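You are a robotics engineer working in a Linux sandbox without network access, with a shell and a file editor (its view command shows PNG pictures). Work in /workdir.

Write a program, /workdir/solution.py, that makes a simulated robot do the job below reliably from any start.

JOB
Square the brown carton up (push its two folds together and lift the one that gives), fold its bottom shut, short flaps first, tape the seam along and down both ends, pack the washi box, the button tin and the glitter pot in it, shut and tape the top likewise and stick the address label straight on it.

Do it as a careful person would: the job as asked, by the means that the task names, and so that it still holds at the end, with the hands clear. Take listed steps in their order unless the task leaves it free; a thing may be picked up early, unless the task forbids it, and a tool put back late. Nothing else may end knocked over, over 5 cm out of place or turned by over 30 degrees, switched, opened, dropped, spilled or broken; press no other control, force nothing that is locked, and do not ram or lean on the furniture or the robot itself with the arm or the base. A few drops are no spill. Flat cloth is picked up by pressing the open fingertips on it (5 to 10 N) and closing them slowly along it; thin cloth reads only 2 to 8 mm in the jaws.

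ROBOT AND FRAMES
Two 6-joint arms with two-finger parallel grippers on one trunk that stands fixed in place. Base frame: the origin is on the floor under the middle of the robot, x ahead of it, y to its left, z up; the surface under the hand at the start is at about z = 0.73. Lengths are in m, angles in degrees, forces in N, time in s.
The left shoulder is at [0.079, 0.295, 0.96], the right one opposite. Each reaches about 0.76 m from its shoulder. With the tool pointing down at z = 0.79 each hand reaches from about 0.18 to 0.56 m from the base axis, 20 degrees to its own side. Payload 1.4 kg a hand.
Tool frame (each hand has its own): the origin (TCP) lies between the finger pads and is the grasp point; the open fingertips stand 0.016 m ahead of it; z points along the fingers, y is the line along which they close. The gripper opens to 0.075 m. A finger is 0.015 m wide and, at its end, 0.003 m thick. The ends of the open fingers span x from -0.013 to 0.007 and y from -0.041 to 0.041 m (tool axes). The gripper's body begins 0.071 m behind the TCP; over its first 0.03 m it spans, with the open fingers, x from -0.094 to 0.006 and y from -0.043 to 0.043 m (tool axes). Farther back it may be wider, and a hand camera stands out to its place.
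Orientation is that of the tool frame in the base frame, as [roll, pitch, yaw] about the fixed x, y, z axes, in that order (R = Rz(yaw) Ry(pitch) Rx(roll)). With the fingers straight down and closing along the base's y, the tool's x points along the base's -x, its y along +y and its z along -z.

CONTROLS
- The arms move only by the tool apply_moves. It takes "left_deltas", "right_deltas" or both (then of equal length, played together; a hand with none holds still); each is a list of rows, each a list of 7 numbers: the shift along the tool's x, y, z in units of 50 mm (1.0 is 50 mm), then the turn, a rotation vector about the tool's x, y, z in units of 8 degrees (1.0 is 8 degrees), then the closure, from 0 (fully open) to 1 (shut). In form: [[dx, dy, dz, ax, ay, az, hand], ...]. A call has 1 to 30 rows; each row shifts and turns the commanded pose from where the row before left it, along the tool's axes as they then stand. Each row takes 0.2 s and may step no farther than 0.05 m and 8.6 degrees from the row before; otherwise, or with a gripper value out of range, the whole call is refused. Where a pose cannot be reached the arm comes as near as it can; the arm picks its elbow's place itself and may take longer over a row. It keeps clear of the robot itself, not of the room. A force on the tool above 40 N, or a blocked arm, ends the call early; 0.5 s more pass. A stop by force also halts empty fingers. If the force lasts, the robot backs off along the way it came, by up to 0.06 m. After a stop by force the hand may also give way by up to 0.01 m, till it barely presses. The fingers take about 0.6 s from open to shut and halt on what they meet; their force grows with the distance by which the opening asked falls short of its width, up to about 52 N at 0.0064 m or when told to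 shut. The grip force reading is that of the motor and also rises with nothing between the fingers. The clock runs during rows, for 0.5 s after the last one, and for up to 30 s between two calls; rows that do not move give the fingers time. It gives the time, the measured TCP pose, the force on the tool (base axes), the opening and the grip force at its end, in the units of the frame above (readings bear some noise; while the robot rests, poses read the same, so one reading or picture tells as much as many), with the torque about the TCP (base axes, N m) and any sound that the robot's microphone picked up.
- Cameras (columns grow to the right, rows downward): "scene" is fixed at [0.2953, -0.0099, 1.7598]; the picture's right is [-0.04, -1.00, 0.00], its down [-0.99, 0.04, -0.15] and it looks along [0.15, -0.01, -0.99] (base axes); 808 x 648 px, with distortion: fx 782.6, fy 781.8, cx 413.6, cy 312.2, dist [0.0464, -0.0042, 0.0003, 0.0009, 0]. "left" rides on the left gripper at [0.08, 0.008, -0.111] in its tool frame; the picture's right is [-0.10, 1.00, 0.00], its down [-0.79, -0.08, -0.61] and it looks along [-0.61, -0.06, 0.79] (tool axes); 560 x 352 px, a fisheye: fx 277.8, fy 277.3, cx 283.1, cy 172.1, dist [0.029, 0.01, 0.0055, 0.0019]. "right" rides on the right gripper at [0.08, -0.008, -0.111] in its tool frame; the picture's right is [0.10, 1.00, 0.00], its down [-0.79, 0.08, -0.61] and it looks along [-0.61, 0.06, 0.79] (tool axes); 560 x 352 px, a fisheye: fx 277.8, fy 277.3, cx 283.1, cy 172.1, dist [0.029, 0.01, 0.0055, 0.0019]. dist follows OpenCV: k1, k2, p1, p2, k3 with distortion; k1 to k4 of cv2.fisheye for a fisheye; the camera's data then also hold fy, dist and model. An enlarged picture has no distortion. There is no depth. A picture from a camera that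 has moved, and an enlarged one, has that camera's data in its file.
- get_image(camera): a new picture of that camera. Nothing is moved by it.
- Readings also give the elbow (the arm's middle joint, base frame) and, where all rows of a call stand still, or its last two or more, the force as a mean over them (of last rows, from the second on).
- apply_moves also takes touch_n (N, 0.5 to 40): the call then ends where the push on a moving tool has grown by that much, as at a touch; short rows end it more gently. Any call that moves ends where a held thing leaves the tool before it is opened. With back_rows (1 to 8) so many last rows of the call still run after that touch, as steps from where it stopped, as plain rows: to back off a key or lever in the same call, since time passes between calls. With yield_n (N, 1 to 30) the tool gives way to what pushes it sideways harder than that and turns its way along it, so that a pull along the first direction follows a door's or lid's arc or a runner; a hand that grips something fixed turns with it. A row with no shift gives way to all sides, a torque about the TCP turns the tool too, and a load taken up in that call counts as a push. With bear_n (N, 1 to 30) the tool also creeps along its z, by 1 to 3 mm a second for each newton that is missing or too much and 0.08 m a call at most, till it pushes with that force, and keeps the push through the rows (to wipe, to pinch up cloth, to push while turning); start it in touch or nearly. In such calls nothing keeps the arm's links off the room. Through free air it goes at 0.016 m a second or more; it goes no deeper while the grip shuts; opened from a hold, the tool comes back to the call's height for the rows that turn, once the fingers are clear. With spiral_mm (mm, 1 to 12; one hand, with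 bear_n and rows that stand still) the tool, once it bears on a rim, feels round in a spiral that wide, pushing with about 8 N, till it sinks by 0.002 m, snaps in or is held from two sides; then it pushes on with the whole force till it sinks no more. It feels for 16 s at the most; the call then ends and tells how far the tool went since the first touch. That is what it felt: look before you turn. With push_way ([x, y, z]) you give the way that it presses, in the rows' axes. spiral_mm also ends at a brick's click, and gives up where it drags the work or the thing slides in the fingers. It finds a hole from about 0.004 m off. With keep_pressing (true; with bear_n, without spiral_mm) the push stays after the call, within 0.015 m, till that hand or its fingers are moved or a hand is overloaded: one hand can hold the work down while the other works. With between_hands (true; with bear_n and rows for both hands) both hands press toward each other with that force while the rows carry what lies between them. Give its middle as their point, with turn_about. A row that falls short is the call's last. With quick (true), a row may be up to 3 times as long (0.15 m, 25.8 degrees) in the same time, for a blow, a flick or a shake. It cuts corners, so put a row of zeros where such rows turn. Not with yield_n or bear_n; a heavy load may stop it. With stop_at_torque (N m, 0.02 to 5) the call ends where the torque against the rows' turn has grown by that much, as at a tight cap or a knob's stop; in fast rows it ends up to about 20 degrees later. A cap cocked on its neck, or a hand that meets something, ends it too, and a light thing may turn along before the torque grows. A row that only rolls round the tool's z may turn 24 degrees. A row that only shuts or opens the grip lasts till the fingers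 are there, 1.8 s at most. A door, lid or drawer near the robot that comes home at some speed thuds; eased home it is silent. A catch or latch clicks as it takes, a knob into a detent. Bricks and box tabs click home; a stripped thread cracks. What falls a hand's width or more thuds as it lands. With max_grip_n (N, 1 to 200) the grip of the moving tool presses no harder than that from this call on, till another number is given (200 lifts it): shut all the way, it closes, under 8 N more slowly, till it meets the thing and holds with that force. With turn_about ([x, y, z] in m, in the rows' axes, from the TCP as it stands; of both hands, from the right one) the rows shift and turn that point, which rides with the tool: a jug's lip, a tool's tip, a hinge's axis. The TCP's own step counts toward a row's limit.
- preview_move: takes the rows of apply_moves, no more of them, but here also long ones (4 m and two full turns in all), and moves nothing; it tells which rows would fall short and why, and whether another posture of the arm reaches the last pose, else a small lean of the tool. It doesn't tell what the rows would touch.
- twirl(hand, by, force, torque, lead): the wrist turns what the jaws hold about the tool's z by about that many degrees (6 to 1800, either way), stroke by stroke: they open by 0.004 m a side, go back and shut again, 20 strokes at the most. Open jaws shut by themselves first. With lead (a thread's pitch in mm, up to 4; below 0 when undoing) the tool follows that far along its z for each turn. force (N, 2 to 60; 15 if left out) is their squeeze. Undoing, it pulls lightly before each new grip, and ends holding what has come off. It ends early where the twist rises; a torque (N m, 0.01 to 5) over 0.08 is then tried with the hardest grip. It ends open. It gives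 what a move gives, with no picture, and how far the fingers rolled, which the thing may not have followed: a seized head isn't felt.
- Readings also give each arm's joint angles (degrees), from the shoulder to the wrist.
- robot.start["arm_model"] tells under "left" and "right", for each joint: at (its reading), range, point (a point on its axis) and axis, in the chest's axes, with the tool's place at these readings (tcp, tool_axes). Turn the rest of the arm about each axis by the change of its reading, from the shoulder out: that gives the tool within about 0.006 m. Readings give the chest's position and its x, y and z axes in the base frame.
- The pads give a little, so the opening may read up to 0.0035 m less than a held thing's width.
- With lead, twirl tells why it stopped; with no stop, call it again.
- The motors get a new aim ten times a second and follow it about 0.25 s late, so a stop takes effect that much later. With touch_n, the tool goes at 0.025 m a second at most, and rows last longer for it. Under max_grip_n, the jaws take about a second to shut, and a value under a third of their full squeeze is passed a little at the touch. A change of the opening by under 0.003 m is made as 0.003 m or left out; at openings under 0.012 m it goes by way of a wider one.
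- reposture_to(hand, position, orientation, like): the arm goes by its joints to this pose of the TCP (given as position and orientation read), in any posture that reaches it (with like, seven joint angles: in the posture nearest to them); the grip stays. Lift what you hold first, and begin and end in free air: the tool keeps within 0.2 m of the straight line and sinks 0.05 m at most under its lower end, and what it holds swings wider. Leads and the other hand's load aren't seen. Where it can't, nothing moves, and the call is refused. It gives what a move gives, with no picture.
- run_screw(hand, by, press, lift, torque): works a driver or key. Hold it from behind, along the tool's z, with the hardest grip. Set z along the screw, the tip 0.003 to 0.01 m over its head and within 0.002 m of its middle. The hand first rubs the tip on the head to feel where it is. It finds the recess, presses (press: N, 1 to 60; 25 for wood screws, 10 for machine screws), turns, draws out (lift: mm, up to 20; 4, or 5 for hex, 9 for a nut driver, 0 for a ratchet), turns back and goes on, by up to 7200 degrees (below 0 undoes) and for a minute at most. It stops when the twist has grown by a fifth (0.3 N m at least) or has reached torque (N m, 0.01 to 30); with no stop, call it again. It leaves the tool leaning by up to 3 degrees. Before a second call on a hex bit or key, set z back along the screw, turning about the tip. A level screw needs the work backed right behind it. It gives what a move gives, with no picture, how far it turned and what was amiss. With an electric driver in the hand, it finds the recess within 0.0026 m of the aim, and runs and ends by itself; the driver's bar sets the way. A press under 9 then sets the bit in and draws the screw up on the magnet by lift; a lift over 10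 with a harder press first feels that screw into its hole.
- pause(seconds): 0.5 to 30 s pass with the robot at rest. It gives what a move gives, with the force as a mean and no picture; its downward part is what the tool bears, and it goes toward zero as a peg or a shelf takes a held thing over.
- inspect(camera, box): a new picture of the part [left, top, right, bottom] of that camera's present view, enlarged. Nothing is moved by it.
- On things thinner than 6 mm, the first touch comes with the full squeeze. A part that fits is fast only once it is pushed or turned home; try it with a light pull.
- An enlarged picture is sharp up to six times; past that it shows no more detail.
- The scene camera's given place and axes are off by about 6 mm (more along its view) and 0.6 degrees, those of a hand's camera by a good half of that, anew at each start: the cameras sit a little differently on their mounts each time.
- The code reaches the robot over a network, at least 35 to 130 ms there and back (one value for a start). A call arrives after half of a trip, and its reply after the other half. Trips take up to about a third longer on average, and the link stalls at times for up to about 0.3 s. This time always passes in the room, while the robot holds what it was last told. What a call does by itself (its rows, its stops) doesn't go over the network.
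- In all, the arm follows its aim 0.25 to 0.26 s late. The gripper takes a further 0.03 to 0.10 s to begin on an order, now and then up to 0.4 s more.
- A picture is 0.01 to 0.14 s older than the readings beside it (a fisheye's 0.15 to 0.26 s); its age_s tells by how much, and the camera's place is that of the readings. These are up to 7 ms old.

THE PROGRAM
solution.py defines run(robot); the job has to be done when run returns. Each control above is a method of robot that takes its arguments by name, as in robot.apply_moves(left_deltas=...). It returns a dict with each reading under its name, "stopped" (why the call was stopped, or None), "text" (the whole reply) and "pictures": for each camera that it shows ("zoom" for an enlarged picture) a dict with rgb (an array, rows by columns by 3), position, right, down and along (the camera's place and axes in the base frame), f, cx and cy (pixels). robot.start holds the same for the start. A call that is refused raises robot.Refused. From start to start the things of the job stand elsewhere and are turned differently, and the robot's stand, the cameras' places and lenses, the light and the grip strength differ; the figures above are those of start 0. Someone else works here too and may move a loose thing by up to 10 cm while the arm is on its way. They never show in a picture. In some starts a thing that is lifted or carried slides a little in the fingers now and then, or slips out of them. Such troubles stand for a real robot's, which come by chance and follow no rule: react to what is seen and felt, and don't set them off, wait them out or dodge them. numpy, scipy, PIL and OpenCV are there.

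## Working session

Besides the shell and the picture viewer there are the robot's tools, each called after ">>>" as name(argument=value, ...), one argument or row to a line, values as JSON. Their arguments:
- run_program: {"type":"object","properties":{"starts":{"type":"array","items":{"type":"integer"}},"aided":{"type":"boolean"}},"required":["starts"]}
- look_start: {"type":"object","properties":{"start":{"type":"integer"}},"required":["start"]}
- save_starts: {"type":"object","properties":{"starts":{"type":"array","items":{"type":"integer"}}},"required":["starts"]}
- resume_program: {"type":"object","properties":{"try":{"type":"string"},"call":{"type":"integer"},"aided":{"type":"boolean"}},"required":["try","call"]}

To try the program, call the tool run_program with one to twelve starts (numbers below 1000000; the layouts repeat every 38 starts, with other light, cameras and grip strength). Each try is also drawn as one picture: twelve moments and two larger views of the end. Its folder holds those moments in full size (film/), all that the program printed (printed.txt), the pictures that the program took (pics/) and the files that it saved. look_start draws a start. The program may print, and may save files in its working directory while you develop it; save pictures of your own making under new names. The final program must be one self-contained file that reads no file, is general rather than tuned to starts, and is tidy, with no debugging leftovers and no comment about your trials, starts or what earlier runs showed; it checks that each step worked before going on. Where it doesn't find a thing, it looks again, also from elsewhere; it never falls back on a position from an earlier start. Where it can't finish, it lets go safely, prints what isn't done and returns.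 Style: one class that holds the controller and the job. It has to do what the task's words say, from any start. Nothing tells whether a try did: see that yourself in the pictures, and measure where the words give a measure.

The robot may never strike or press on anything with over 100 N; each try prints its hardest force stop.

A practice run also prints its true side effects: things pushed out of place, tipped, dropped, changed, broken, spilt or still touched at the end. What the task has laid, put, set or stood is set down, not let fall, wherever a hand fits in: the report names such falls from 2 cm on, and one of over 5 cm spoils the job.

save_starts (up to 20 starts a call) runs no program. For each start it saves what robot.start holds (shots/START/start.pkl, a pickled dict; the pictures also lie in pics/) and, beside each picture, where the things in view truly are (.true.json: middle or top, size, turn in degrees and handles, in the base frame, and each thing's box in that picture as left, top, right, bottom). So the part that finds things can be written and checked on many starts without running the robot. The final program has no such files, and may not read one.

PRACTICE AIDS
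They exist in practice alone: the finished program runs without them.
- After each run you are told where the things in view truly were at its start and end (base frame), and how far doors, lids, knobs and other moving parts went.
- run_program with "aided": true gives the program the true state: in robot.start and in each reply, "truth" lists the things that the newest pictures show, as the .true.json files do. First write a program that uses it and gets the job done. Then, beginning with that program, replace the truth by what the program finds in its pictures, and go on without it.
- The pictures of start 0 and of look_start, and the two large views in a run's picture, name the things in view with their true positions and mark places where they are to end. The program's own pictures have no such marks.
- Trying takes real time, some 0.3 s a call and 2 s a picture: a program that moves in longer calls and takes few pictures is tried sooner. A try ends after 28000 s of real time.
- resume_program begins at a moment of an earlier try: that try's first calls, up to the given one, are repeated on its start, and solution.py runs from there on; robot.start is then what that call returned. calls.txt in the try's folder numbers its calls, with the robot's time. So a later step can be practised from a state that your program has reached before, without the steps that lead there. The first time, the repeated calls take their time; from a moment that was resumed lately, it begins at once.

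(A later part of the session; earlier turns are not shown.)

```bash
cd /workdir && cat src/10_geo.py src/30_see.py
```

```text
"""Squares up, closes, packs, tapes and labels a carton with two arms."""
from collections import namedtuple
from itertools import product

import cv2
import numpy as np
from scipy import ndimage, optimize
from scipy.spatial.transform import Rotation

X, Y, Z = np.eye(3)
DOWN = np.diag([-1.0, 1.0, -1.0])
HANDS = ('left', 'right')
SIDE = {'left': 1, 'right': -1}
BASE = {hand: np.array([0.06, 0.3 * SIDE[hand], 0.96]) for hand in HANDS}
OPEN, SHUT = 0.0, 1.0
JOINT_RANGE = np.array([[-148, 173], [-88, 118], [2, 175], [-88, 88], [2, 178], [-118, 118]])
STIFFNESS = np.array([300, 300, 300, 25, 14, 12])
FINGERTIP, SPAN = 0.016, 0.075

TABLE = 0.73
HALF_LENGTH, HALF_WIDTH, WALL, FLAP, CARD = 0.1134, 0.0833, 0.096, 0.08, 0.0035
HEADING = 15
ROLLER, ROLLER_RADIUS = np.array([0.231, -0.034, 0.0]), 0.012
GUN_GRIP, GUN_MIDDLE, GUN_WEIGHT = np.array([0.035, 0.0, -0.007]), np.array([0.11, 0.012, 0.0]), 4.9
MAT, FLOOR = TABLE + 0.006, TABLE + 0.008
GOODS = {'washi box': (0.1, 0.046, 0.028), 'button tin': (0.052, 0.052, 0.032), 'glitter pot': (0.042, 0.042, 0.05)}
SLOTS = {'washi box': (-0.032, -0.032, 0), 'button tin': (-0.028, 0.064, -20), 'glitter pot': (0.03, -0.006, 0)}
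PUSH_DEPTH, FORK = 0.014, 0.04
HANDLE_WIDTH, HANDLE_END = 0.022, 0.065
LABEL_HEIGHT, LABEL_OFFSET = TABLE + 0.081, 0.036
LABEL = 0.076, 0.114, 0
GUN_ROLL, ROLL_RADIUS = np.array([0.126, 0.027, 0.0]), 0.0535
# How the tape gun may rest: its roll and pitch, and the height of its handle.
STANCES = {'flat': (0, 0, 0.029), 'flipped': (180, -3, 0.022), 'on its nose': (90, -7, 0.018), 'on its roll': (-90, -20, 0.032)}
GUN_OUTLINE = np.array([ROLLER] + [(x, y, z) for z in (-0.03, 0.03) for x, y in (
    (-0.062, 0), (0.1, 0.078), (0.15, 0.078), (0.245, -0.03), (0.235, -0.047))])
GUN_PLATE = np.array([(x, y, -0.027) for x, y in ((0.048, -0.015), (0.048, 0.04), (0.155, 0.044), (0.241, -0.027), (0.232, -0.037))])
FINGERS = np.array([(x, side * y, z) for side in (1, -1) for x, y, z in (
    (0.007, 0.003, 0.016), (-0.006, 0.003, 0.016), (0.01, 0.009, -0.015), (0.012, 0.016, -0.05), (-0.066, 0.008, -0.05))])
LYING, UPENDED, UPRIGHT = TABLE, TABLE + 0.177, TABLE + 0.097


def unit(vector):
    return np.asarray(vector, float) / np.linalg.norm(vector)


def sin(degrees):
    return np.sin(np.radians(degrees))


def cos(degrees):
    return np.cos(np.radians(degrees))


def wrap(degrees, period=360):
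    return (degrees + period / 2) % period - period / 2


def flat(vector):
    return vector * np.array([1, 1, 0])


def bearing(vector):
    return np.degrees(np.arctan2(vector[1], vector[0]))


def turn(axis, degrees):
    x, y, z = unit(axis)
    cross = np.array([[0, -z, y], [z, 0, -x], [-y, x, 0]])
    return np.eye(3) + sin(degrees) * cross + (1 - cos(degrees)) * cross @ cross


def turn_vector(axes):
    return Rotation.from_matrix(axes).as_rotvec(degrees=True)


def axes_from(z, x):
    z = unit(z)
    x = unit(x - z * (x @ z))
    return np.column_stack([x, np.cross(z, x), z])


def tip(point, axes):
    """The tool pose that puts the fingertips at a point."""
    return np.asarray(point, float) - FINGERTIP * axes[:, 2], axes


def leaning(hand, sideways, forward, yaw=0):
    """Tool axes with the fingers down, tilted toward the other hand and away from the robot."""
    return turn(Z, yaw) @ turn(X, -SIDE[hand] * sideways) @ turn(Y, -forward) @ DOWN


def slanting(hand, slope, forward, yaw):
    """Tool axes with the fingers sloping down toward the other hand, closing level, the camera on top."""
    return turn(Z, yaw) @ turn(Y, -forward) @ turn(X, -SIDE[hand] * (90 - slope)) @ turn(Z, -90 * -SIDE[hand]) @ DOWN


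def joints(hand, position, axes):
    """Joint angles for a tool pose, and the arm's stretch (over 1: out of reach)."""
    mirror = -SIDE[hand]
    wrist = position - axes @ [0.044, 0, 0.1664] - BASE[hand]
    heading = bearing(wrist)
    local = turn(Z, -heading) @ axes
    pitch, yaw = np.arctan2(-local[2, 2], local[0, 2]), np.arcsin(np.clip(local[1, 2], -1, 1))
    out = np.hypot(*wrist[:2]) - 0.02 - 0.074 * np.cos(pitch)
    up = wrist[2] + 0.074 * np.sin(pitch)
    upper, fore, span = 0.264, 0.25224, np.hypot(out, up)
    shoulder = np.arctan2(out, up) - np.arccos(np.clip((upper**2 + span**2 - fore**2) / (2 * upper * span), -1, 1))
    elbow = np.pi + 0.24018 - np.arccos(np.clip((upper**2 + fore**2 - span**2) / (2 * upper * fore), -1, 1))
    back = np.array([np.sin(pitch), 0, np.cos(pitch)]) @ local
    roll = np.arctan2(back[1], -back[0])
    rest = np.degrees([shoulder, elbow, pitch - shoulder - elbow + np.pi / 2, np.pi / 2 - mirror * yaw, mirror * roll])
    return np.r_[mirror * heading, rest], span / (upper + fore)


def tool_pose(hand, angles):
    """The tool pose for joint angles."""
    mirror = -SIDE[hand]
    heading, shoulder, elbow, bend, yaw, roll = angles
    forearm = shoulder + elbow - 13.761
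    arm = turn(Z, mirror * heading)
    link = arm @ turn(Y, shoulder + elbow + bend - 90)
    axes = link @ turn(Z, mirror * (90 - yaw)) @ axes_from(X, -Z) @ turn(Z, mirror * roll)
    wrist = arm @ (0.02 * X + 0.264 * turn(Y, shoulder) @ Z + 0.25224 * turn(Y, forearm) @ Z) + 0.074 * link @ X
    return wrist + BASE[hand] + axes @ [0.044, 0, 0.1664], axes


def margin(hand, position, axes):
    """How far a pose lies inside the arm's reach, in about degrees."""
    angles, stretch = joints(hand, position, axes)
    return min((angles - JOINT_RANGE[:, 0]).min(), (JOINT_RANGE[:, 1] - angles).min(), (1 - stretch) * 500)


def pressing(hand, point, roll):
    """The steepest pose in which the fingertips reach down on a point."""
    poses = [tip(point, leaning(hand, 0, lean, bearing(point - BASE[hand])) @ turn(Z, roll)) for lean in range(10, 66, 5)]
    return next((pose for pose in poses if min(margin(hand, pose[0] + up * Z, pose[1]) for up in (-0.01, 0.04)) > 5), poses[-1])


NUDGES = [turn(axis, by) for axis in (X, Y, Z, X + Y, X - Y, X + Z, X - Z, Y + Z, Y - Z) for by in (2, -2)]


def eased(hand, position, axes, pivot):
    """The pose, tilted about a point of the tool as far as is needed to reach it, or else one near it."""
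    point = position + axes @ pivot
    for _ in range(30):
        if margin(hand, point - axes @ pivot, axes) >= 2:
            break
        axes = max((nudge @ axes for nudge in NUDGES), key=lambda a: margin(hand, point - a @ pivot, a))
    position = point - axes @ pivot
    if margin(hand, position, axes) > 0:
        return position, axes
    return tool_pose(hand, np.clip(joints(hand, position, axes)[0], JOINT_RANGE[:, 0] + [2, 2, 22, 2, 2, 2], JOINT_RANGE[:, 1] - 2))


def pushing(hand, position, axes, forces):
    """The aim at which the soft arm, at this pose, exerts the forces, each given with its point on the tool."""
    angles = joints(hand, position, axes)[0]
    poses = [tool_pose(hand, angles + step) for step in np.vstack([np.zeros(6), np.eye(6)])]
    torque = np.zeros(6)
    for point, force in forces:
        places = np.array([p + a @ point for p, a in poses])
        torque += np.degrees(places[1:] - places[0]) @ force
    if not torque.any():
        return position, axes
    return tool_pose(hand, np.clip(angles + np.degrees(torque / STIFFNESS), *(JOINT_RANGE + [1, -1]).T))


# An upright box: the middle of its top, its turn, and its length, width and height.
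Block = namedtuple('Block', 'top yaw size')

# The resting tape gun: the middle of its handle, its turn, and its stance.
Gun = namedtuple('Gun', 'handle yaw stance')

# How the label is pinched: from how far round its side, with what slope across and tilt along it, and the camera's side.
Pinch = namedtuple('Pinch', 'hand side slope tilt flip')

# The open hand as balls in the tool's axes: x, y, z and radius. The first eight are the fingers.
HAND_BALLS = np.array([(x, side * y, z, radius) for x, y, z, radius in (
    (-0.003, 0.038, 0.012, 0.007), (0, 0.038, -0.02, 0.008), (-0.025, 0.038, -0.012, 0.008), (-0.05, 0.038, -0.036, 0.008),
    (-0.08, 0.036, -0.064, 0.01), (-0.08, 0.03, -0.088, 0.016), (-0.008, 0.03, -0.088, 0.016), (-0.044, 0.01, -0.125, 0.04),
    (-0.044, 0.01, -0.17, 0.04), (0.04, 0, -0.122, 0.01), (0.088, 0.005, -0.12, 0.02)) for side in (1, -1)])


def distance(points, block):
    local = (points - block.top) @ turn(Z, block.yaw)
    local[..., :2] = abs(local[..., :2]) - np.array(block.size[:2]) / 2
    return np.linalg.norm(np.maximum(local, 0), axis=-1)


def balls(position, axes, closure=OPEN):
    centres = HAND_BALLS[:, :3].copy()
    centres[:8, 1] *= 1 - 0.9 * closure
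    return position + centres @ axes.T


def swept(hand, start, end, count):
    """Poses on the way between two sets of joint angles, raised at the shoulder where the hand would dip."""
    way = np.linspace(start, end, count + 1)
    lowest = np.array([balls(*tool_pose(hand, angles))[:, 2].min() for angles in way])
    way[:, 1] -= 150 * np.maximum(np.linspace(lowest[0], lowest[-1], count + 1) - lowest, 0)
    return [tool_pose(hand, angles) for angles in way[1:]]


def gap(pose, other):
    """The least gap between two hands."""
    apart = np.linalg.norm(balls(*pose)[:, None] - balls(*other), axis=-1)
    return (apart - HAND_BALLS[:, 3] - HAND_BALLS[:, 3:]).min()


def clearance(position, axes, blocks, closure=OPEN):
    """The least gap between the hand and the blocks or the mat."""
    points, radii = balls(position, axes, closure), HAND_BALLS[:, 3]
    return min((points[:, 2] - MAT - radii)[6:].min(), *((distance(points, block) - radii).min() for block in blocks))


PARKED = {hand: tip(BASE[hand] + 0.08 * Z + radius * turn(Z, heading) @ X, leaning(hand, 0, 35, heading))
          for hand, heading, radius in (('left', -3, 0.22), ('right', -100, 0.3))}
CARRYING_HOLD, TAPING_HOLD = turn(Y, -25) @ DOWN, turn(Y, -20) @ turn(Z, 180) @ DOWN

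    # Looking

    def develop(self, name, picture):
        """Adds to a picture its tints, as they differ from that of the table."""
        camera = dict(picture, **{key: np.array(picture[key], float) for key in ('position', 'right', 'down', 'along')})
        camera['position'] -= self.eye_error * (name == 'scene')
        if name not in self.wood:
            self.wood[name] = table_tint(camera)
        return dict(camera, tints=tints(camera['rgb']) - self.wood[name])

    def look(self, point=None, size=0.55):
        """A picture of the scene camera, enlarged round a point where one is given."""
        if point is None:
            return self.develop('scene', self.robot.get_image(camera='scene')['pictures']['scene'])
        half = self.eye['f'] * size / 2 / np.linalg.norm(point - self.eye['position']) * np.array([1, 0.85])
        corner = np.clip(project(self.eye, point) - half, 0, np.maximum(self.eye['size'] - 2 * half, 0))
        box = np.r_[corner, np.minimum(corner + 2 * half, self.eye['size'])].astype(int).tolist()
        return self.develop('scene', self.robot.inspect(camera='scene', box=box)['pictures']['zoom'])

    def glance(self, hand):
        return self.develop(hand, self.robot.get_image(camera=hand)['pictures'][hand])

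    def peek(self, hand, target, eye, aslant=38):
        """A picture of a hand's camera, taken from a point toward a target that lies so far aslant of the fingers."""
        lens = axes_from([-sin(aslant), -0.06 * SIDE[hand], cos(aslant)], Z)
        turns = [turn(target - eye, roll) @ axes_from(target - eye, X) @ lens.T for roll in range(0, 360, 15)]
        poses = [(eye - axes @ [0.08, 0.008 * SIDE[hand], -0.111], axes) for axes in turns]
        self.closure[hand] = OPEN
        self.travel(hand, *max(poses, key=lambda pose: min(margin(hand, *pose), 700 * clearance(*pose, self.others()))))
        self.wait(0.5)
        return self.glance(hand)

    def overlook(self, hand, point, aside=0):
        """A picture of a place from above, in which the fingers do not hide it."""
        way = flat(point - BASE[hand])
        eye = point - way + turn(Z, aside) @ unit(way) * np.clip(np.linalg.norm(way) - 0.1, 0.2, 0.4) + 0.37 * Z
        return self.peek(hand, point, eye, 19)

    def views(self, point):
        """Pictures of a place from one side after the other."""
        self.park()
        yield self.look(point, 0.7)
        for aside in (0, -12, 12):
            camera = self.overlook(HANDS[int(point[1] < 0)], point, aside)
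            self.park()
            yield camera

    def search(self, name, fit, point):
        """What a fit finds in the first picture that shows a thing near a point."""
        for camera in self.views(point):
            found = fit(camera, point)
            if found:
                return found
        raise RuntimeError(f'the {name} was not found')

    def survey(self):
        """Learns the table's colour in each camera, and finds the table's edge, the wall and the leaflet."""
        left_view, _ = (self.develop(hand, self.robot.start['pictures'][hand]) for hand in HANDS)
        self.park()
        camera = self.look()
        self.eye = dict(camera, rgb=None, tints=None, size=np.array(camera['rgb'].shape[1::-1]))
        self.edge, self.things['wall'], self.things['leaflet'] = find_room(camera, left_view)

    def calibrate(self):
        """Finds how far the scene camera is off, by where it shows the fingertips in front of the flat carton."""
        errors = []
        for hand, along, heights in (('left', 0.06, (0.2, 0.11)), ('right', -0.2, (0.11, 0.2))):
            self.closure[hand] = SHUT
            ray = unit(self.eye['position'] - self.at(-0.03, along, 0))
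            for height in heights:
                point = self.at(-0.03, along, 0) + ray * height / ray[2]
                poses = [tip(point, leaning(hand, lean, forward)) for lean in range(-45, 46, 15) for forward in (0, 15, 30)]
                self.swing(**{hand: max(poses, key=lambda pose: abs(pose[1][:, 1] @ ray) + min(margin(hand, *pose) - 8, 0))})
                shift = fit_fingers(shrunk(self.look(point, 0.2), 2), *self.pose(hand))
                errors.append(shift - ray * shift[2] / ray[2])
            self.park(hand)
        self.eye_error = np.mean(errors, axis=0)

    def find_carton(self, *levels):
        """Looks how the carton is placed. levels tell how it may be: LYING, UPENDED or UPRIGHT. Returns the picture."""
        self.park()
        masked = [cuboid(*feeder_parts(*self.label)[0]._replace(size=(0.2, 0.35, 0))), *gun_parts(self.gun, self.eye['position'])[1:]]
        for _ in range(3):
            near = self.things['carton'].top
            camera = self.look(np.r_[near[:2], TABLE + 0.09], 0.6)
            fits = {level: fit_tube(camera, masked, near) if level == LYING else fit_carton(camera, masked, level, near)
                    for level in levels or [self.level]}
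            self.level = max(fits, key=lambda level: fits[level][0])
            _, self.middle, self.yaw, self.shear, self.flaps = fits[self.level]
            self.things['carton'] = carton_block(self.middle, self.yaw, self.shear, self.flaps)
            if np.linalg.norm((self.things['carton'].top - near)[:2]) < 0.07:
                break
        return camera

    def expect_carton(self, place):
        self.things['carton'] = self.things['carton']._replace(top=np.r_[place[:2], self.things['carton'].top[2]])

    def find_label(self):
        self.label = self.search('label', fit_feeder, self.label[0])
        self.things['feeder'] = Block(self.label[0] + 0.014 * turn(Z, self.label[1]) @ Y, self.label[1], (0.12, 0.142, 0.075))

    def find_thing(self, name):
        seen = self.search(name, lambda camera, near: fit_thing(camera, name, near, 0.25), self.things[name].top)
        self.things[name] = self.resting(seen, seen.top)

    def resting(self, thing, place):
        """A thing as it stands at a place, on the mat or on the table."""
        on_mat = distance(flat(place), feeder_parts(*self.label)[0]) == 0
        return thing._replace(top=np.r_[place[:2], (MAT if on_mat else TABLE) + thing.size[2]])

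    def sight_gun(self, expected):
        """The gun as it shows from over its handle, or from higher up where that is out of reach."""
        hold = self.best_hold(expected) if expected.stance == 'flat' else None
        if hold is None:
            return fit_gun(self.overlook('right', gun_point(expected, GUN_MIDDLE)), expected)
        self.closure['right'] = OPEN
        self.travel('right', *self.gun_grasp(expected, hold, 0.13))
        self.wait(0.5)
        return fit_gun(self.glance('right'), expected)

    def find_gun(self):
        """Looks for the tape gun where it should be, then all over the right of the table, till two looks agree."""
        for place in (None, (0.45, -0.62), (0.4, -0.45), (0.65, -0.55), (0.35, -0.78), (0.6, -0.75), (0.5, -0.2)):
            guess = fit_gun(self.overlook('right', np.r_[place, TABLE]), gun_at(*place, 0)) if place else self.gun
            for _ in range(3):
                seen = guess and self.sight_gun(guess)
                if seen and np.linalg.norm(seen.handle - guess.handle) < 0.05 and seen.stance[:3] == guess.stance[:3]:
                    self.gun = seen
                    return
                guess = seen
        raise RuntimeError('the tape gun was not found')
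```

```bash
cd /workdir && cat dev/wrap.py; cat dev/dry2.py; grep -h -o "[a-z]* hand out[^\"]\{0,200\}" -r runs/10[0-5]*/calls.txt runs/10[0-5]*/printed.txt 2>/dev/null | cut -c1-220 | head -20
```

```text
# ---------------------------------------------------------------- dev
import pickle, glob, copy
np.set_printoptions(precision=3,suppress=True,linewidth=220)
Gun.__reduce__=Block.__reduce__=lambda g:(tuple,(list(g),))
class Proxy:
    def __init__(s,robot,dev): s._r=robot;s._d=dev;s.start=robot.start;s.Refused=robot.Refused
    def __getattr__(s,k):
        f=getattr(s._r,k)
        def call(**kw):
            r=f(**kw);s._d.n+=1;s._d.after(k,kw,r);s._d.save();return r
        return call
SKIP={'robot','now','f','sf','n','start'}
class Dev(Packer):
    aided=True
    def __init__(s,robot,run=None,call=0,old=False):
        s.n=call;ME[:]=[s];s._lf=open('looks.pkl','wb');s.f=open('log.txt','w');s.sf=open('state.pkl','wb');s.truth={};s.watch=True
        for t in robot.start.get('truth',[]): s.truth[t['name']]=t
        Packer.__init__(s,Proxy(robot,s))
        if run:
            f=open(glob.glob(f'/workdir/runs/{run}/state.pkl')[0],'rb');now=s.truth
            if 1:
                try:
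                    while True:
                        n,d,r=pickle.load(f)
                        if n==call: s.__dict__.update(d);st=r
                except EOFError: pass
            if hasattr(s,'things'): s.things={n:Block(*q) for n,q in s.things.items()}
            for k in('gun','gun_rest','gun_home'):
                g=getattr(s,k,None)
                if g: setattr(s,k,gun_at(*g[0][:2],*g[1:]))
            s.truth.update(now if type(robot).__name__!='Fake' else {})
            if type(robot).__name__=='Fake': robot.set(s.aim);s.now=dict(robot.r)
    def save(s):
        pickle.dump((s.n,{k:({n:tuple(q) for n,q in v.items()} if k=='things' else v) for k,v in s.__dict__.items() if k not in SKIP and not k.startswith('_') and not callable(v)},{k:v for k,v in s.now.items() if k not in('pictures','text','truth','arm_model')}),s.sf);s.sf.flush()
    def log(s,*a): print(*a,file=s.f,flush=True)
    def after(s,name,kw,r):
        for t in r.get('truth',[]): s.truth[t['name']]=t
        s._last=r.get('truth',[])
        if name in('get_image','inspect') and not s.fake(): s.note(name,kw,r)
        if name=='reposture_to': return s.log(f'{s.n:3d} {name}',r['text'][:150].replace('\n',' '))
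        if name!='apply_moves': return s.log(f'{s.n:3d} {name}',*[v for v in kw.values()])
        import sys
        f=sys._getframe(2)
        while f.f_code.co_name in('play','move','swing','shift','grip','trim','through','lift'): last=f.f_code.co_name;f=f.f_back
        s.now=r
        for h in HANDS:
            if h+'_deltas' not in kw: continue
            p,R=s.pose(h);t=p+R@s.pivot[h];a=s.goal[h]
            s.log(f"{s.n:3d} {r['clock']:.0f} {f.f_code.co_name[:9]}:{last[:2]} {h[0]}",np.round(t*1000).astype(int),'e',np.round((t-a[0]-a[1]@s.pivot[h])*1000).astype(int),np.round(turn_vector(R@a[1].T)).astype(int),'F',np.round(r[h+'_contact_force']).astype(int),'o',round(r[h+'_opening']*1000),'m',round(margin(h,*s.aim[h])),r['stopped'] or '',*[f'{k[:70]}:{str(v)[:90]}' for k,v in r.items() if k not in('stopped','text','clock','truth','pictures','arm_model') and not k.startswith(('left_','right_','chest')) and 'allow' not in k and 'so far' not in k])
        if s.watch and 'truth' in r: s.angles()
    def angles(s):
        T=s.truth;n=lambda k:round(T.get('brown carton '+k,{}).get('now',-999));t=T.get('brown carton',{})
        line=' '.join(map(str,['      wall',n('left wall'),'B',[n(k+' bottom flap') for k in('left','right','front','back')],'T',[n(k+' top flap') for k in('left','right','front','back')],T.get('brown carton inside',{}).get('top'),t.get('yaw'),t.get('tilt')])).replace(', ',',')
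        if line!=getattr(s,'_line',''): s.log(line);s._line=line
    def fake(s): return type(s.robot._r).__name__=='Fake'
    def note(s,name,kw,r):
        import sys
        f=sys._getframe(2);names=[]
        while f and len(names)<6: names.append(f.f_code.co_name);f=f.f_back
        names=[n for n in names if n not in('look','glance','call','after','<lambda>','views','search')]
        pickle.dump(dict(n=s.n,by=names,cam=kw.get('camera'),kind=name,truth=r.get('truth'),all=copy.deepcopy(s.truth),pose={h:s.pose(h) for h in HANDS},opening={h:s.now[h+'_opening'] for h in HANDS},
            **{k:getattr(s,k,None) for k in('middle','yaw','place','gun','level','flaps','hold','wood','eye_error','label')},things={n:tuple(q) for n,q in s.things.items()}),s._lf);s._lf.flush()
    def true_rim(s,z):
        c=[];T={t['name']:t for t in s._last};ref=s.truth['brown carton inside']['top'] if 'brown carton inside' in T else None
        if 'brown carton inside' in T: t=T['brown carton inside'];c=[(np.array(t['top']),t['yaw'])]
        W={n:np.array(t['centre']) for n,t in T.items() if n=='brown carton' or n.startswith('brown') and(n.endswith('wall') or n.endswith('flap'))}
        if ref is None: ref=np.mean(list(W.values()),0)
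        for n,t in T.items():
            if n=='brown carton': yaw=t['yaw'];d=0.0817*turn(Z,yaw)@Y
            elif n.startswith('brown') and n.endswith('wall'):
                v=np.array(t['centre'])-t['pivot'];yaw=np.degrees(np.arctan2(v[1],v[0]));d=turn(Z,yaw)@Y*(0.0817 if 'back' in n else 0.1117);yaw+=0 if 'back' in n else 90
            else: continue
            c.append((min((np.array(t['centre'])+k*d for k in(1,-1)),key=lambda p:np.linalg.norm((p-ref)[:2])),yaw))
        if not c:
            for n,t in T.items():
                if n.endswith('flap') and('front' in n or 'back' in n) and t['pivot'][2]>z-0.02:
                    v=np.array(t['centre'])-t['pivot'];d=unit(v*[1,1,0]);c.append((np.array(t['pivot'])+0.0817*d,np.degrees(np.arctan2(d[1],d[0]))+90))
        y0=c[0][1];return np.r_[np.mean([p for p,_ in c],0)[:2],z],wrap(y0+np.mean([wrap(y-y0,180) for _,y in c])+90,180)
    def seen(s): return {t['name']:t for t in getattr(s,'_last',[])}
    def find_carton(s,*levels):
        if s.fake():
            s.park();c=s.look();first=not hasattr(s,'level');s.level=levels[-1] if levels else s.level;t=s.truth.get('brown carton',{'centre':[.45,-.1],'yaw':-90})
            if s.level==LYING: s.middle,s.yaw=(np.r_[t['centre'][:2],TABLE],t['yaw']+90) if not hasattr(s,'_slid') else (s._slid,0)
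            else: s.middle=np.r_[(s.place if levels==(LYING,UPENDED) else s.things['carton'].top)[:2],s.level]
            s.shear=90;s.flaps=np.array([60,60,60,60.]) if hasattr(s,'_folded') else np.array([60,60,0,0.])*hasattr(s,'_short');s.things['carton']=carton_block(s.middle,s.yaw,s.shear,s.flaps);return c
        c=Packer.find_carton(s,*levels);T=s.seen();e=''
        try:
            if s.level==LYING: t=T['brown carton'];m,y=np.array(t['centre']),t['yaw']+90
            else: m,y=s.true_rim(s.level)
            e=f'err {mm(s.middle-m)[:2]} {wrap(s.yaw-y,180):.1f}'
        except Exception: pass
        s.log('      carton',{LYING:'L',UPENDED:'B',UPRIGHT:'T'}[s.level],mm(s.middle)[:2],round(s.yaw),round(s.shear),s.flaps.astype(int),e);s.angles();return c
    def slide_flat(s,p): Packer.slide_flat(s,p);s._slid=p
    def fold_long_flaps(s): Packer.fold_long_flaps(s);s._folded=1
    def turn_over(s,*a): Packer.turn_over(s,*a);s.__dict__.pop('_folded',0);s.__dict__.pop('_short',0)
    def fold_short_flaps(s): Packer.fold_short_flaps(s);s._short=1
    def slide(s,place,by):
        a=Packer.slide(s,place,by)
        if s.fake(): s.yaw=wrap(s.yaw+a,180)
        return a
    def calibrate(s):
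        Packer.calibrate(s);s.log('      eye',mm(s.eye_error),'edge',s.edge)
        if s.fake(): s.eye_error*=0
    def roll_up_end(s):
        try: return Packer.roll_up_end(s)
        except InterruptedError:
            if s.fake(): return -0.125
            raise
    def insist(s,what,step,*a):
        def st():
            try: step()
            except InterruptedError as e: s.log('      trouble',what,str(e)[:70]);raise
        Packer.insist(s,what,st,*a)
    def half_taped(s):
        COVER.clear();r=Packer.half_taped(s) or s.fake();s.log('      taped',r,COVER,mm(s.track));return r
    def find_label(s):
        if s.fake(): t=s.truth['address label'];s.search=lambda *a:(np.r_[t['centre'][:2],LABEL_HEIGHT],t['yaw'])
        Packer.find_label(s);t=s.seen().get('address label');s.log('      label',mm(s.label[0])[:2],round(s.label[1]),Q,*(('err',mm(s.label[0]-t['centre']),round(wrap(s.label[1]-t['yaw']),1)) if t else ()))
    def find_thing(s,n):
        if s.fake():
            if not hasattr(s,'place'): t=s.truth[n];s.things[n]=Block(np.r_[t['centre'][:2],MAT+GOODS[n][2]],t['yaw'],GOODS[n])
        else: Packer.find_thing(s,n)
    def is_packed(s,n):
        r=Packer.is_packed(s,n) or s.fake();s.log('      packed',n,r);return r
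    def draw_near(s,name,*a):
        s.log('      draw near',name,a[0],mm(s.things[name].top),round(s.things[name].yaw));Packer.draw_near(s,name,*a);s.log('      drawn',mm(s.things[name].top),round(s.things[name].yaw))
        if s.fake(): print('draw',name);print(mm(s.things[name].top))
    def plan_label(s,*a):
        r=Packer.plan_label(s,*a);t=(r[0][0],*map(int,r[0][1:]),mm(r[1])[:2],np.round(r[2]));s.log('      label plan',*t)
        if s.fake(): print('label',*t)
        return r
    def recover(s): s.log('      recover');Packer.recover(s)
    def go(s,*steps):
        try:
            for k in steps: getattr(s,k)() if isinstance(k,str) else k()
            s.park()
        except (RuntimeError,InterruptedError) as e: print('STOP',str(e)[:100]);s.recover()
        except Exception as e:
            import traceback;s.log(traceback.format_exc());print('CRASH',repr(e)[:150],traceback.extract_tb(e.__traceback__)[-1][1:3])
    def onward(s,first):
        A='prepare open_carton close_bottom turn_carton_over pack_goods close_top stick_label put_gun_back'.split();return A[A.index(first):]
def resume(robot,cases,cls=None):
    """cases: {(run, call): steps(b)}; picks the one whose time agrees with the start."""
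    def off(k): return abs(float([l for l in open(f'/workdir/runs/{k[0]}/calls.txt') if l.split()[0]==str(k[1])][0].split()[1])-robot.start['clock'])
    import os
    k=list(cases)[int(os.environ.get('K',0))] if type(robot).__name__=='Fake' else min(cases,key=off)
    b=(cls or Dev)(robot,*k);v=cases[k];b.go(*(v.split() if isinstance(v,str) else v(b)))
mm=lambda v:np.round(np.array(v)*1000).astype(int)
Q=0;COVER=[];ME=[]
def _wrap():
    g=globals();f0,f1,f2,f3=fit_solids,fit_thing,fit_label,tape_cover
    def solids(*a): r=f0(*a);g['Q']=round(float(r[1]),2);return r
    def thing(c,n,near,reach,*a):
        s=ME[0]
        if s.fake(): return s.things[n]
        b=f1(c,n,near,reach,*a);t=s.seen().get(n);s.log('      thing',n[:6],c.get('model','scene')[:5],b and mm(b.top)[:2],Q,*(('err',b and mm(b.top-t['centre']-GOODS[n][2]/2*Z),b and n[0]=='w' and round(wrap(b.yaw-t['yaw'],180)) or '',t.get('tilt') or '') if t else ()));return b
    def label(c,m,y):
        s=ME[0]
        if s.fake(): return m[0],y
        r=f2(c,m,y);m=m[0];t=s.seen().get('address label');s.log('      LABEL',r and (mm(r[0]-m)[:2],round(r[1]-y,1)),Q,*(('true',mm(t['centre']-m),round(wrap(t['yaw']-y,180),1),t.get('tilt')) if t else ()));return r
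    def held(c,m,y,l,f=fit_held_carton):
        s=ME[0]
        if s.fake(): return m,y
        r=f(c,m,y,l);e=''
        try: t=s.true_rim(l);e=f'err {mm(r[0]-t[0])[:2]} {wrap(r[1]-t[1],180):.1f}'
        except Exception: pass
        s.log('      held',mm(r[0]-m)[:2],round(r[1]-y,1),e);return r
    g['fit_held_carton']=held
    def gun(c,e,f=fit_gun):
        s=ME[0]
        if s.fake(): t=s.truth.get('red tape gun',{});return e if s.gun_home else gun_at(*t['handles'][0][:2],t['yaw']) if 'handles' in t else gun_at(0.456,-0.455,-21)
        r=f(c,e);t=s.seen().get('red tape gun',{})
        s.log('      gun',*((r.stance,mm(r.handle)[:2],round(r.yaw)) if r else ('None',)),*((('err',mm(r.handle-t['handles'][0]),round(wrap(r.yaw-t['yaw']))) if r else ('true',mm(t['handles'][0]),t['yaw']))+(t.get('tilt'),) if 'handles' in t else ()))
        if getattr(s,'cheat',0) and 'handles' in t:
            k=t.get('tilt',0);T=gun_at(*t['handles'][0][:2],t['yaw'],'flat' if k<45 else 'flipped' if k>135 else 'on its nose')
            if not r or np.linalg.norm(r.handle-T.handle)>.04 or abs(wrap(r.yaw-T.yaw))>15 or r.stance[:3]!=T.stance[:3]: s.log('      gun CHEAT');return T
        return r
    g['fit_gun']=gun
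    def cover(c,p): r=f3(c,p);COVER.append(round(float(r),2));return r
    g.update(fit_solids=solids,fit_thing=thing,fit_label=label,tape_cover=cover)
_wrap()
import sys,pickle,os
import numpy as np
from scipy.spatial.transform import Rotation as Rot
os.chdir('/workdir/tmp');sys.path.insert(0,'/workdir')
import solution as S
C={};exec(open('/workdir/dev/caps.py').read(),C);DEV=[]
i0=S.Dev.__init__
def init(s,*a,**k):
    i0(s,*a,**k);s.n0=s.n;DEV.append(s)
S.Dev.__init__=init
class Fake:
    g={'left':0,'right':0}
    Refused=ValueError
    def __init__(s):
        s.start=pickle.load(open('/workdir/shots/'+os.environ.get('S','22')+'/start.pkl','rb'));s.r=dict(s.start);s.n=0;s.c={h:(np.array(s.r[h+'_position']),Rot.from_euler('xyz',s.r[h+'_orientation'],degrees=True).as_matrix()) for h in('left','right')}
        import json;s.start['truth']=sum((json.load(open('/workdir/shots/'+os.environ.get('S','22')+f'/pics/000_{k}.true.json'))['things'] for k in('left','right','scene')),[]);s.r.pop('truth',0)
    def set(s,aim):
        for h,(p,R) in aim.items(): s.c[h]=p,R;s.r[h+'_position']=list(p+[0,0,max(0,0.731-p[2]-0.016*R[2,2])]);s.r[h+'_orientation']=list(Rot.from_matrix(R).as_euler('xyz',degrees=True))
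    def apply_moves(s,**k):
        s.n+=1;n=0;W={h:[s.c[h]] for h in s.c}
        for h in('left','right'):
            p,R=s.c[h];worst=9
            for row in k.get(h+'_deltas',[]):
                assert np.linalg.norm(row[:3])<=1 and np.linalg.norm(row[3:6])*8<=8.6,row
                p=p+R@np.array(row[:3])*0.05;R=R@Rot.from_rotvec(np.array(row[3:6])*8,degrees=True).as_matrix()
                m=S.margin(h,p,R);W[h].append((p,R));s.g[h]=row[6]
                if m<worst: worst=m;w=(p,S.joints(h,p,R))
            if worst<-0.3: print('UNREACHABLE call',s.n,h,round(worst,1),w[0],np.round(w[1][0]),round(w[1][1],3))
            n=max(n,len(k.get(h+'_deltas',[])));s.set({h:(p,R)})
        G=[]
        for i in range(n+1):
            l,r=[W[h][min(i,len(W[h])-1)] for h in('left','right')]
            A=C['arm_pts']('left',*l,s.g['left']);B=C['arm_pts']('right',*r,s.g['right'])
            if DEV and DEV[0].load['right'][1].any() and DEV[0].load['right'][0][0]>0: B=B+C['gun_pts'](*r)
            G.append(C['gap'](A,B))
        if min(G)<0.015: print('close call',s.n+(DEV[0].n0 if DEV else 0),'row',int(np.argmin(G)),'of',n,round(min(G)*1000),'mm')
        s.r['right_opening']=0.022;s.r['stopped']=None;s.r['clock']+=0.6+0.2*n;return dict(s.r)
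    def get_image(s,camera): return dict(s.r,pictures=s.start['pictures'])
    def reposture_to(s,hand,position,orientation,like): s.set({hand:(np.array(position),Rot.from_euler('xyz',orientation,degrees=True).as_matrix())});return dict(s.r)
    def pause(s,**k): return dict(s.r)
    def inspect(s,**k): return dict(s.r,pictures={'zoom':s.start['pictures']['scene']})
e0=S.eased
def eased(h,p,R,piv):
    q,Q=e0(h,p,R,piv);k=np.linalg.norm(S.turn_vector(R.T@Q))
    if k>4: print('eased call',f.n+1,h,round(k),np.round(S.joints(h,p,R)[0]),round(S.joints(h,p,R)[1],3))
    return q,Q
S.eased=eased
for k in('catch_fold','raise_fold','take'):
    if hasattr(S.Packer,k): setattr(S.Packer,k,(lambda g:lambda *a:g(*a) or True)(getattr(S.Packer,k)))
f=Fake();S.run(f);print('dry ok',f.n,'calls',round(f.r['clock']),'s')
```

```bash
cd /workdir && grep -h -o "[a-z]* hand out.\{0,220\}" runs/0[89]*/log.txt runs/10*/log.txt | cut -c1-260 | sort | uniq -c | sort -rn | head -30; ls runs/105_start104; grep -n "hand out" runs/105_start104/log.txt | cut -c1-400
```

```text
      6 left hand out of reach, approached as far as the arm can:row 1 (row 1: the arm is stretched; short by 0.013 m and 1.0 degrees)
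      4 left hand out of reach, approached as far as the arm can:row 1 (row 1: the arm would meet the other arm; short by 0.024 m and 0.0 degrees)
      4 left hand out of reach, approached as far as the arm can:row 1 (row 1: the arm would meet the other arm; short by 0.016 m and 1.0 degrees) right hand out of reach, approached as far as the arm can:row 1 (row 1: the arm would meet the
      2 right hand out of reach, approached as far as the arm can:row 4 (row 4: joint 4 at its end (1 is at the shoulder); short by 0.007 m and 0.0 degrees)
      2 right hand out of reach, approached as far as the arm can:row 14 (row 14: joint 4 at its end (1 is at the shoulder); short by 0.01 m and 2.0 degrees
      2 right hand out of reach, approached as far as the arm can:row 1 (row 1: the arm can't take that pose from this posture; short by 0.0 m and 3.0 degre
      2 left hand out of reach, approached as far as the arm can:row 5 (row 5: the arm would meet the robot's body; short by 0.005 m and 0.0 degrees) the left forearm leant on something, up to 70 N: stopped in row 6 (left hand):the arm was b
      2 left hand out of reach, approached as far as the arm can:row 4 (row 4: the arm is stretched; short by 0.013 m and 0.0 degrees)
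      2 left hand out of reach, approached as far as the arm can:row 4 (row 4: the arm is stretched; short by 0.012 m and 2.0 degrees)
      2 left hand out of reach, approached as far as the arm can:row 4 (row 4: joint 4 at its end (1 is at the shoulder); short by 0.024 m and 0.0 degrees)
      2 left hand out of reach, approached as far as the arm can:row 4 (row 4: joint 4 at its end (1 is at the shoulder); short by 0.004 m and 0.0 degrees)
      2 left hand out of reach, approached as far as the arm can:row 3 (row 3: the arm is stretched; short by 0.024 m and 3.0 degrees)
      2 left hand out of reach, approached as far as the arm can:row 25 (row 25: the arm would meet the robot's body; short by 0.026 m and 3.0 degrees)
      2 left hand out of reach, approached as far as the arm can:row 2 (row 2: the arm would meet the other arm; short by 0.009 m and 1.0 degrees)
      2 left hand out of reach, approached as far as the arm can:row 1 (row 1: the arm would meet the other arm; short by 0.02 m and 1.0 degrees) right hand out of reach, approached as far as the arm can:row 1 (row 1: the arm would meet the 
      2 left hand out of reach, approached as far as the arm can:row 1 (row 1: the arm would meet the other arm; short by 0.02 m and 0.0 degrees)
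      2 left hand out of reach, approached as far as the arm can:row 1 (row 1: the arm would meet the other arm; short by 0.017 m and 2.0 degrees) right hand out of reach, approached as far as the arm can:row 1 (row 1: the arm would meet the
      2 left hand out of reach, approached as far as the arm can:row 1 (row 1: the arm would meet the other arm; short by 0.005 m and 0.0 degrees)
      2 left hand out of reach, approached as far as the arm can:row 1 (row 1: the arm is stretched; short by 0.021 m and 1.0 degrees)
      2 left hand out of reach, approached as far as the arm can:row 1 (row 1: the arm is stretched; short by 0.012 m and 1.0 degrees)
      1 right hand out of reach, approached as far as the arm can:row 25 (row 25: the arm would meet the other arm; short by 0.024 m and 6.0 degrees)
      1 right hand out of reach, approached as far as the arm can:row 1 (row 1: the arm can't take that pose from this posture; short by 0.0 m and 4.0 degre
      1 left hand out of reach, approached as far as the arm can:row 3 (row 3: the arm would meet the robot's body; short by 0.019 m and 1.0 degrees) the left wrist leant on something, up to 6 N: heard:thud stopped in row 3 (left hand):the f
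      1 left hand out of reach, approached as far as the arm can:row 3 (row 3: the arm is stretched; short by 0.01 m and 1.0 degrees) stopped in row 3 (left hand):the force on the tool passed its limit at 45 N (the readings are from after th
      1 left hand out of reach, approached as far as the arm can:row 17 (row 17: the arm is stretched; short by 0.012 m and 1.0 degrees)
      1 left hand out of reach, approached as far as the arm can:row 16 (row 16: the arm is stretched; short by 0.033 m and 4.0 degrees)
calls.txt
film
film.png
log.txt
looks.pkl
pics
printed.txt
solution.py
state.pkl
1095:732 1374 lay_label:gr r [ 409 -375  856] e [ 1  6 12] [ 2 -3  2] F [-1  2  0] o 11 m 25  right hand out of reach, approached as far as the arm can:row 1 (row 1: the arm can't take that pose from this posture; short by 0.0 m and 3.0 degre
```

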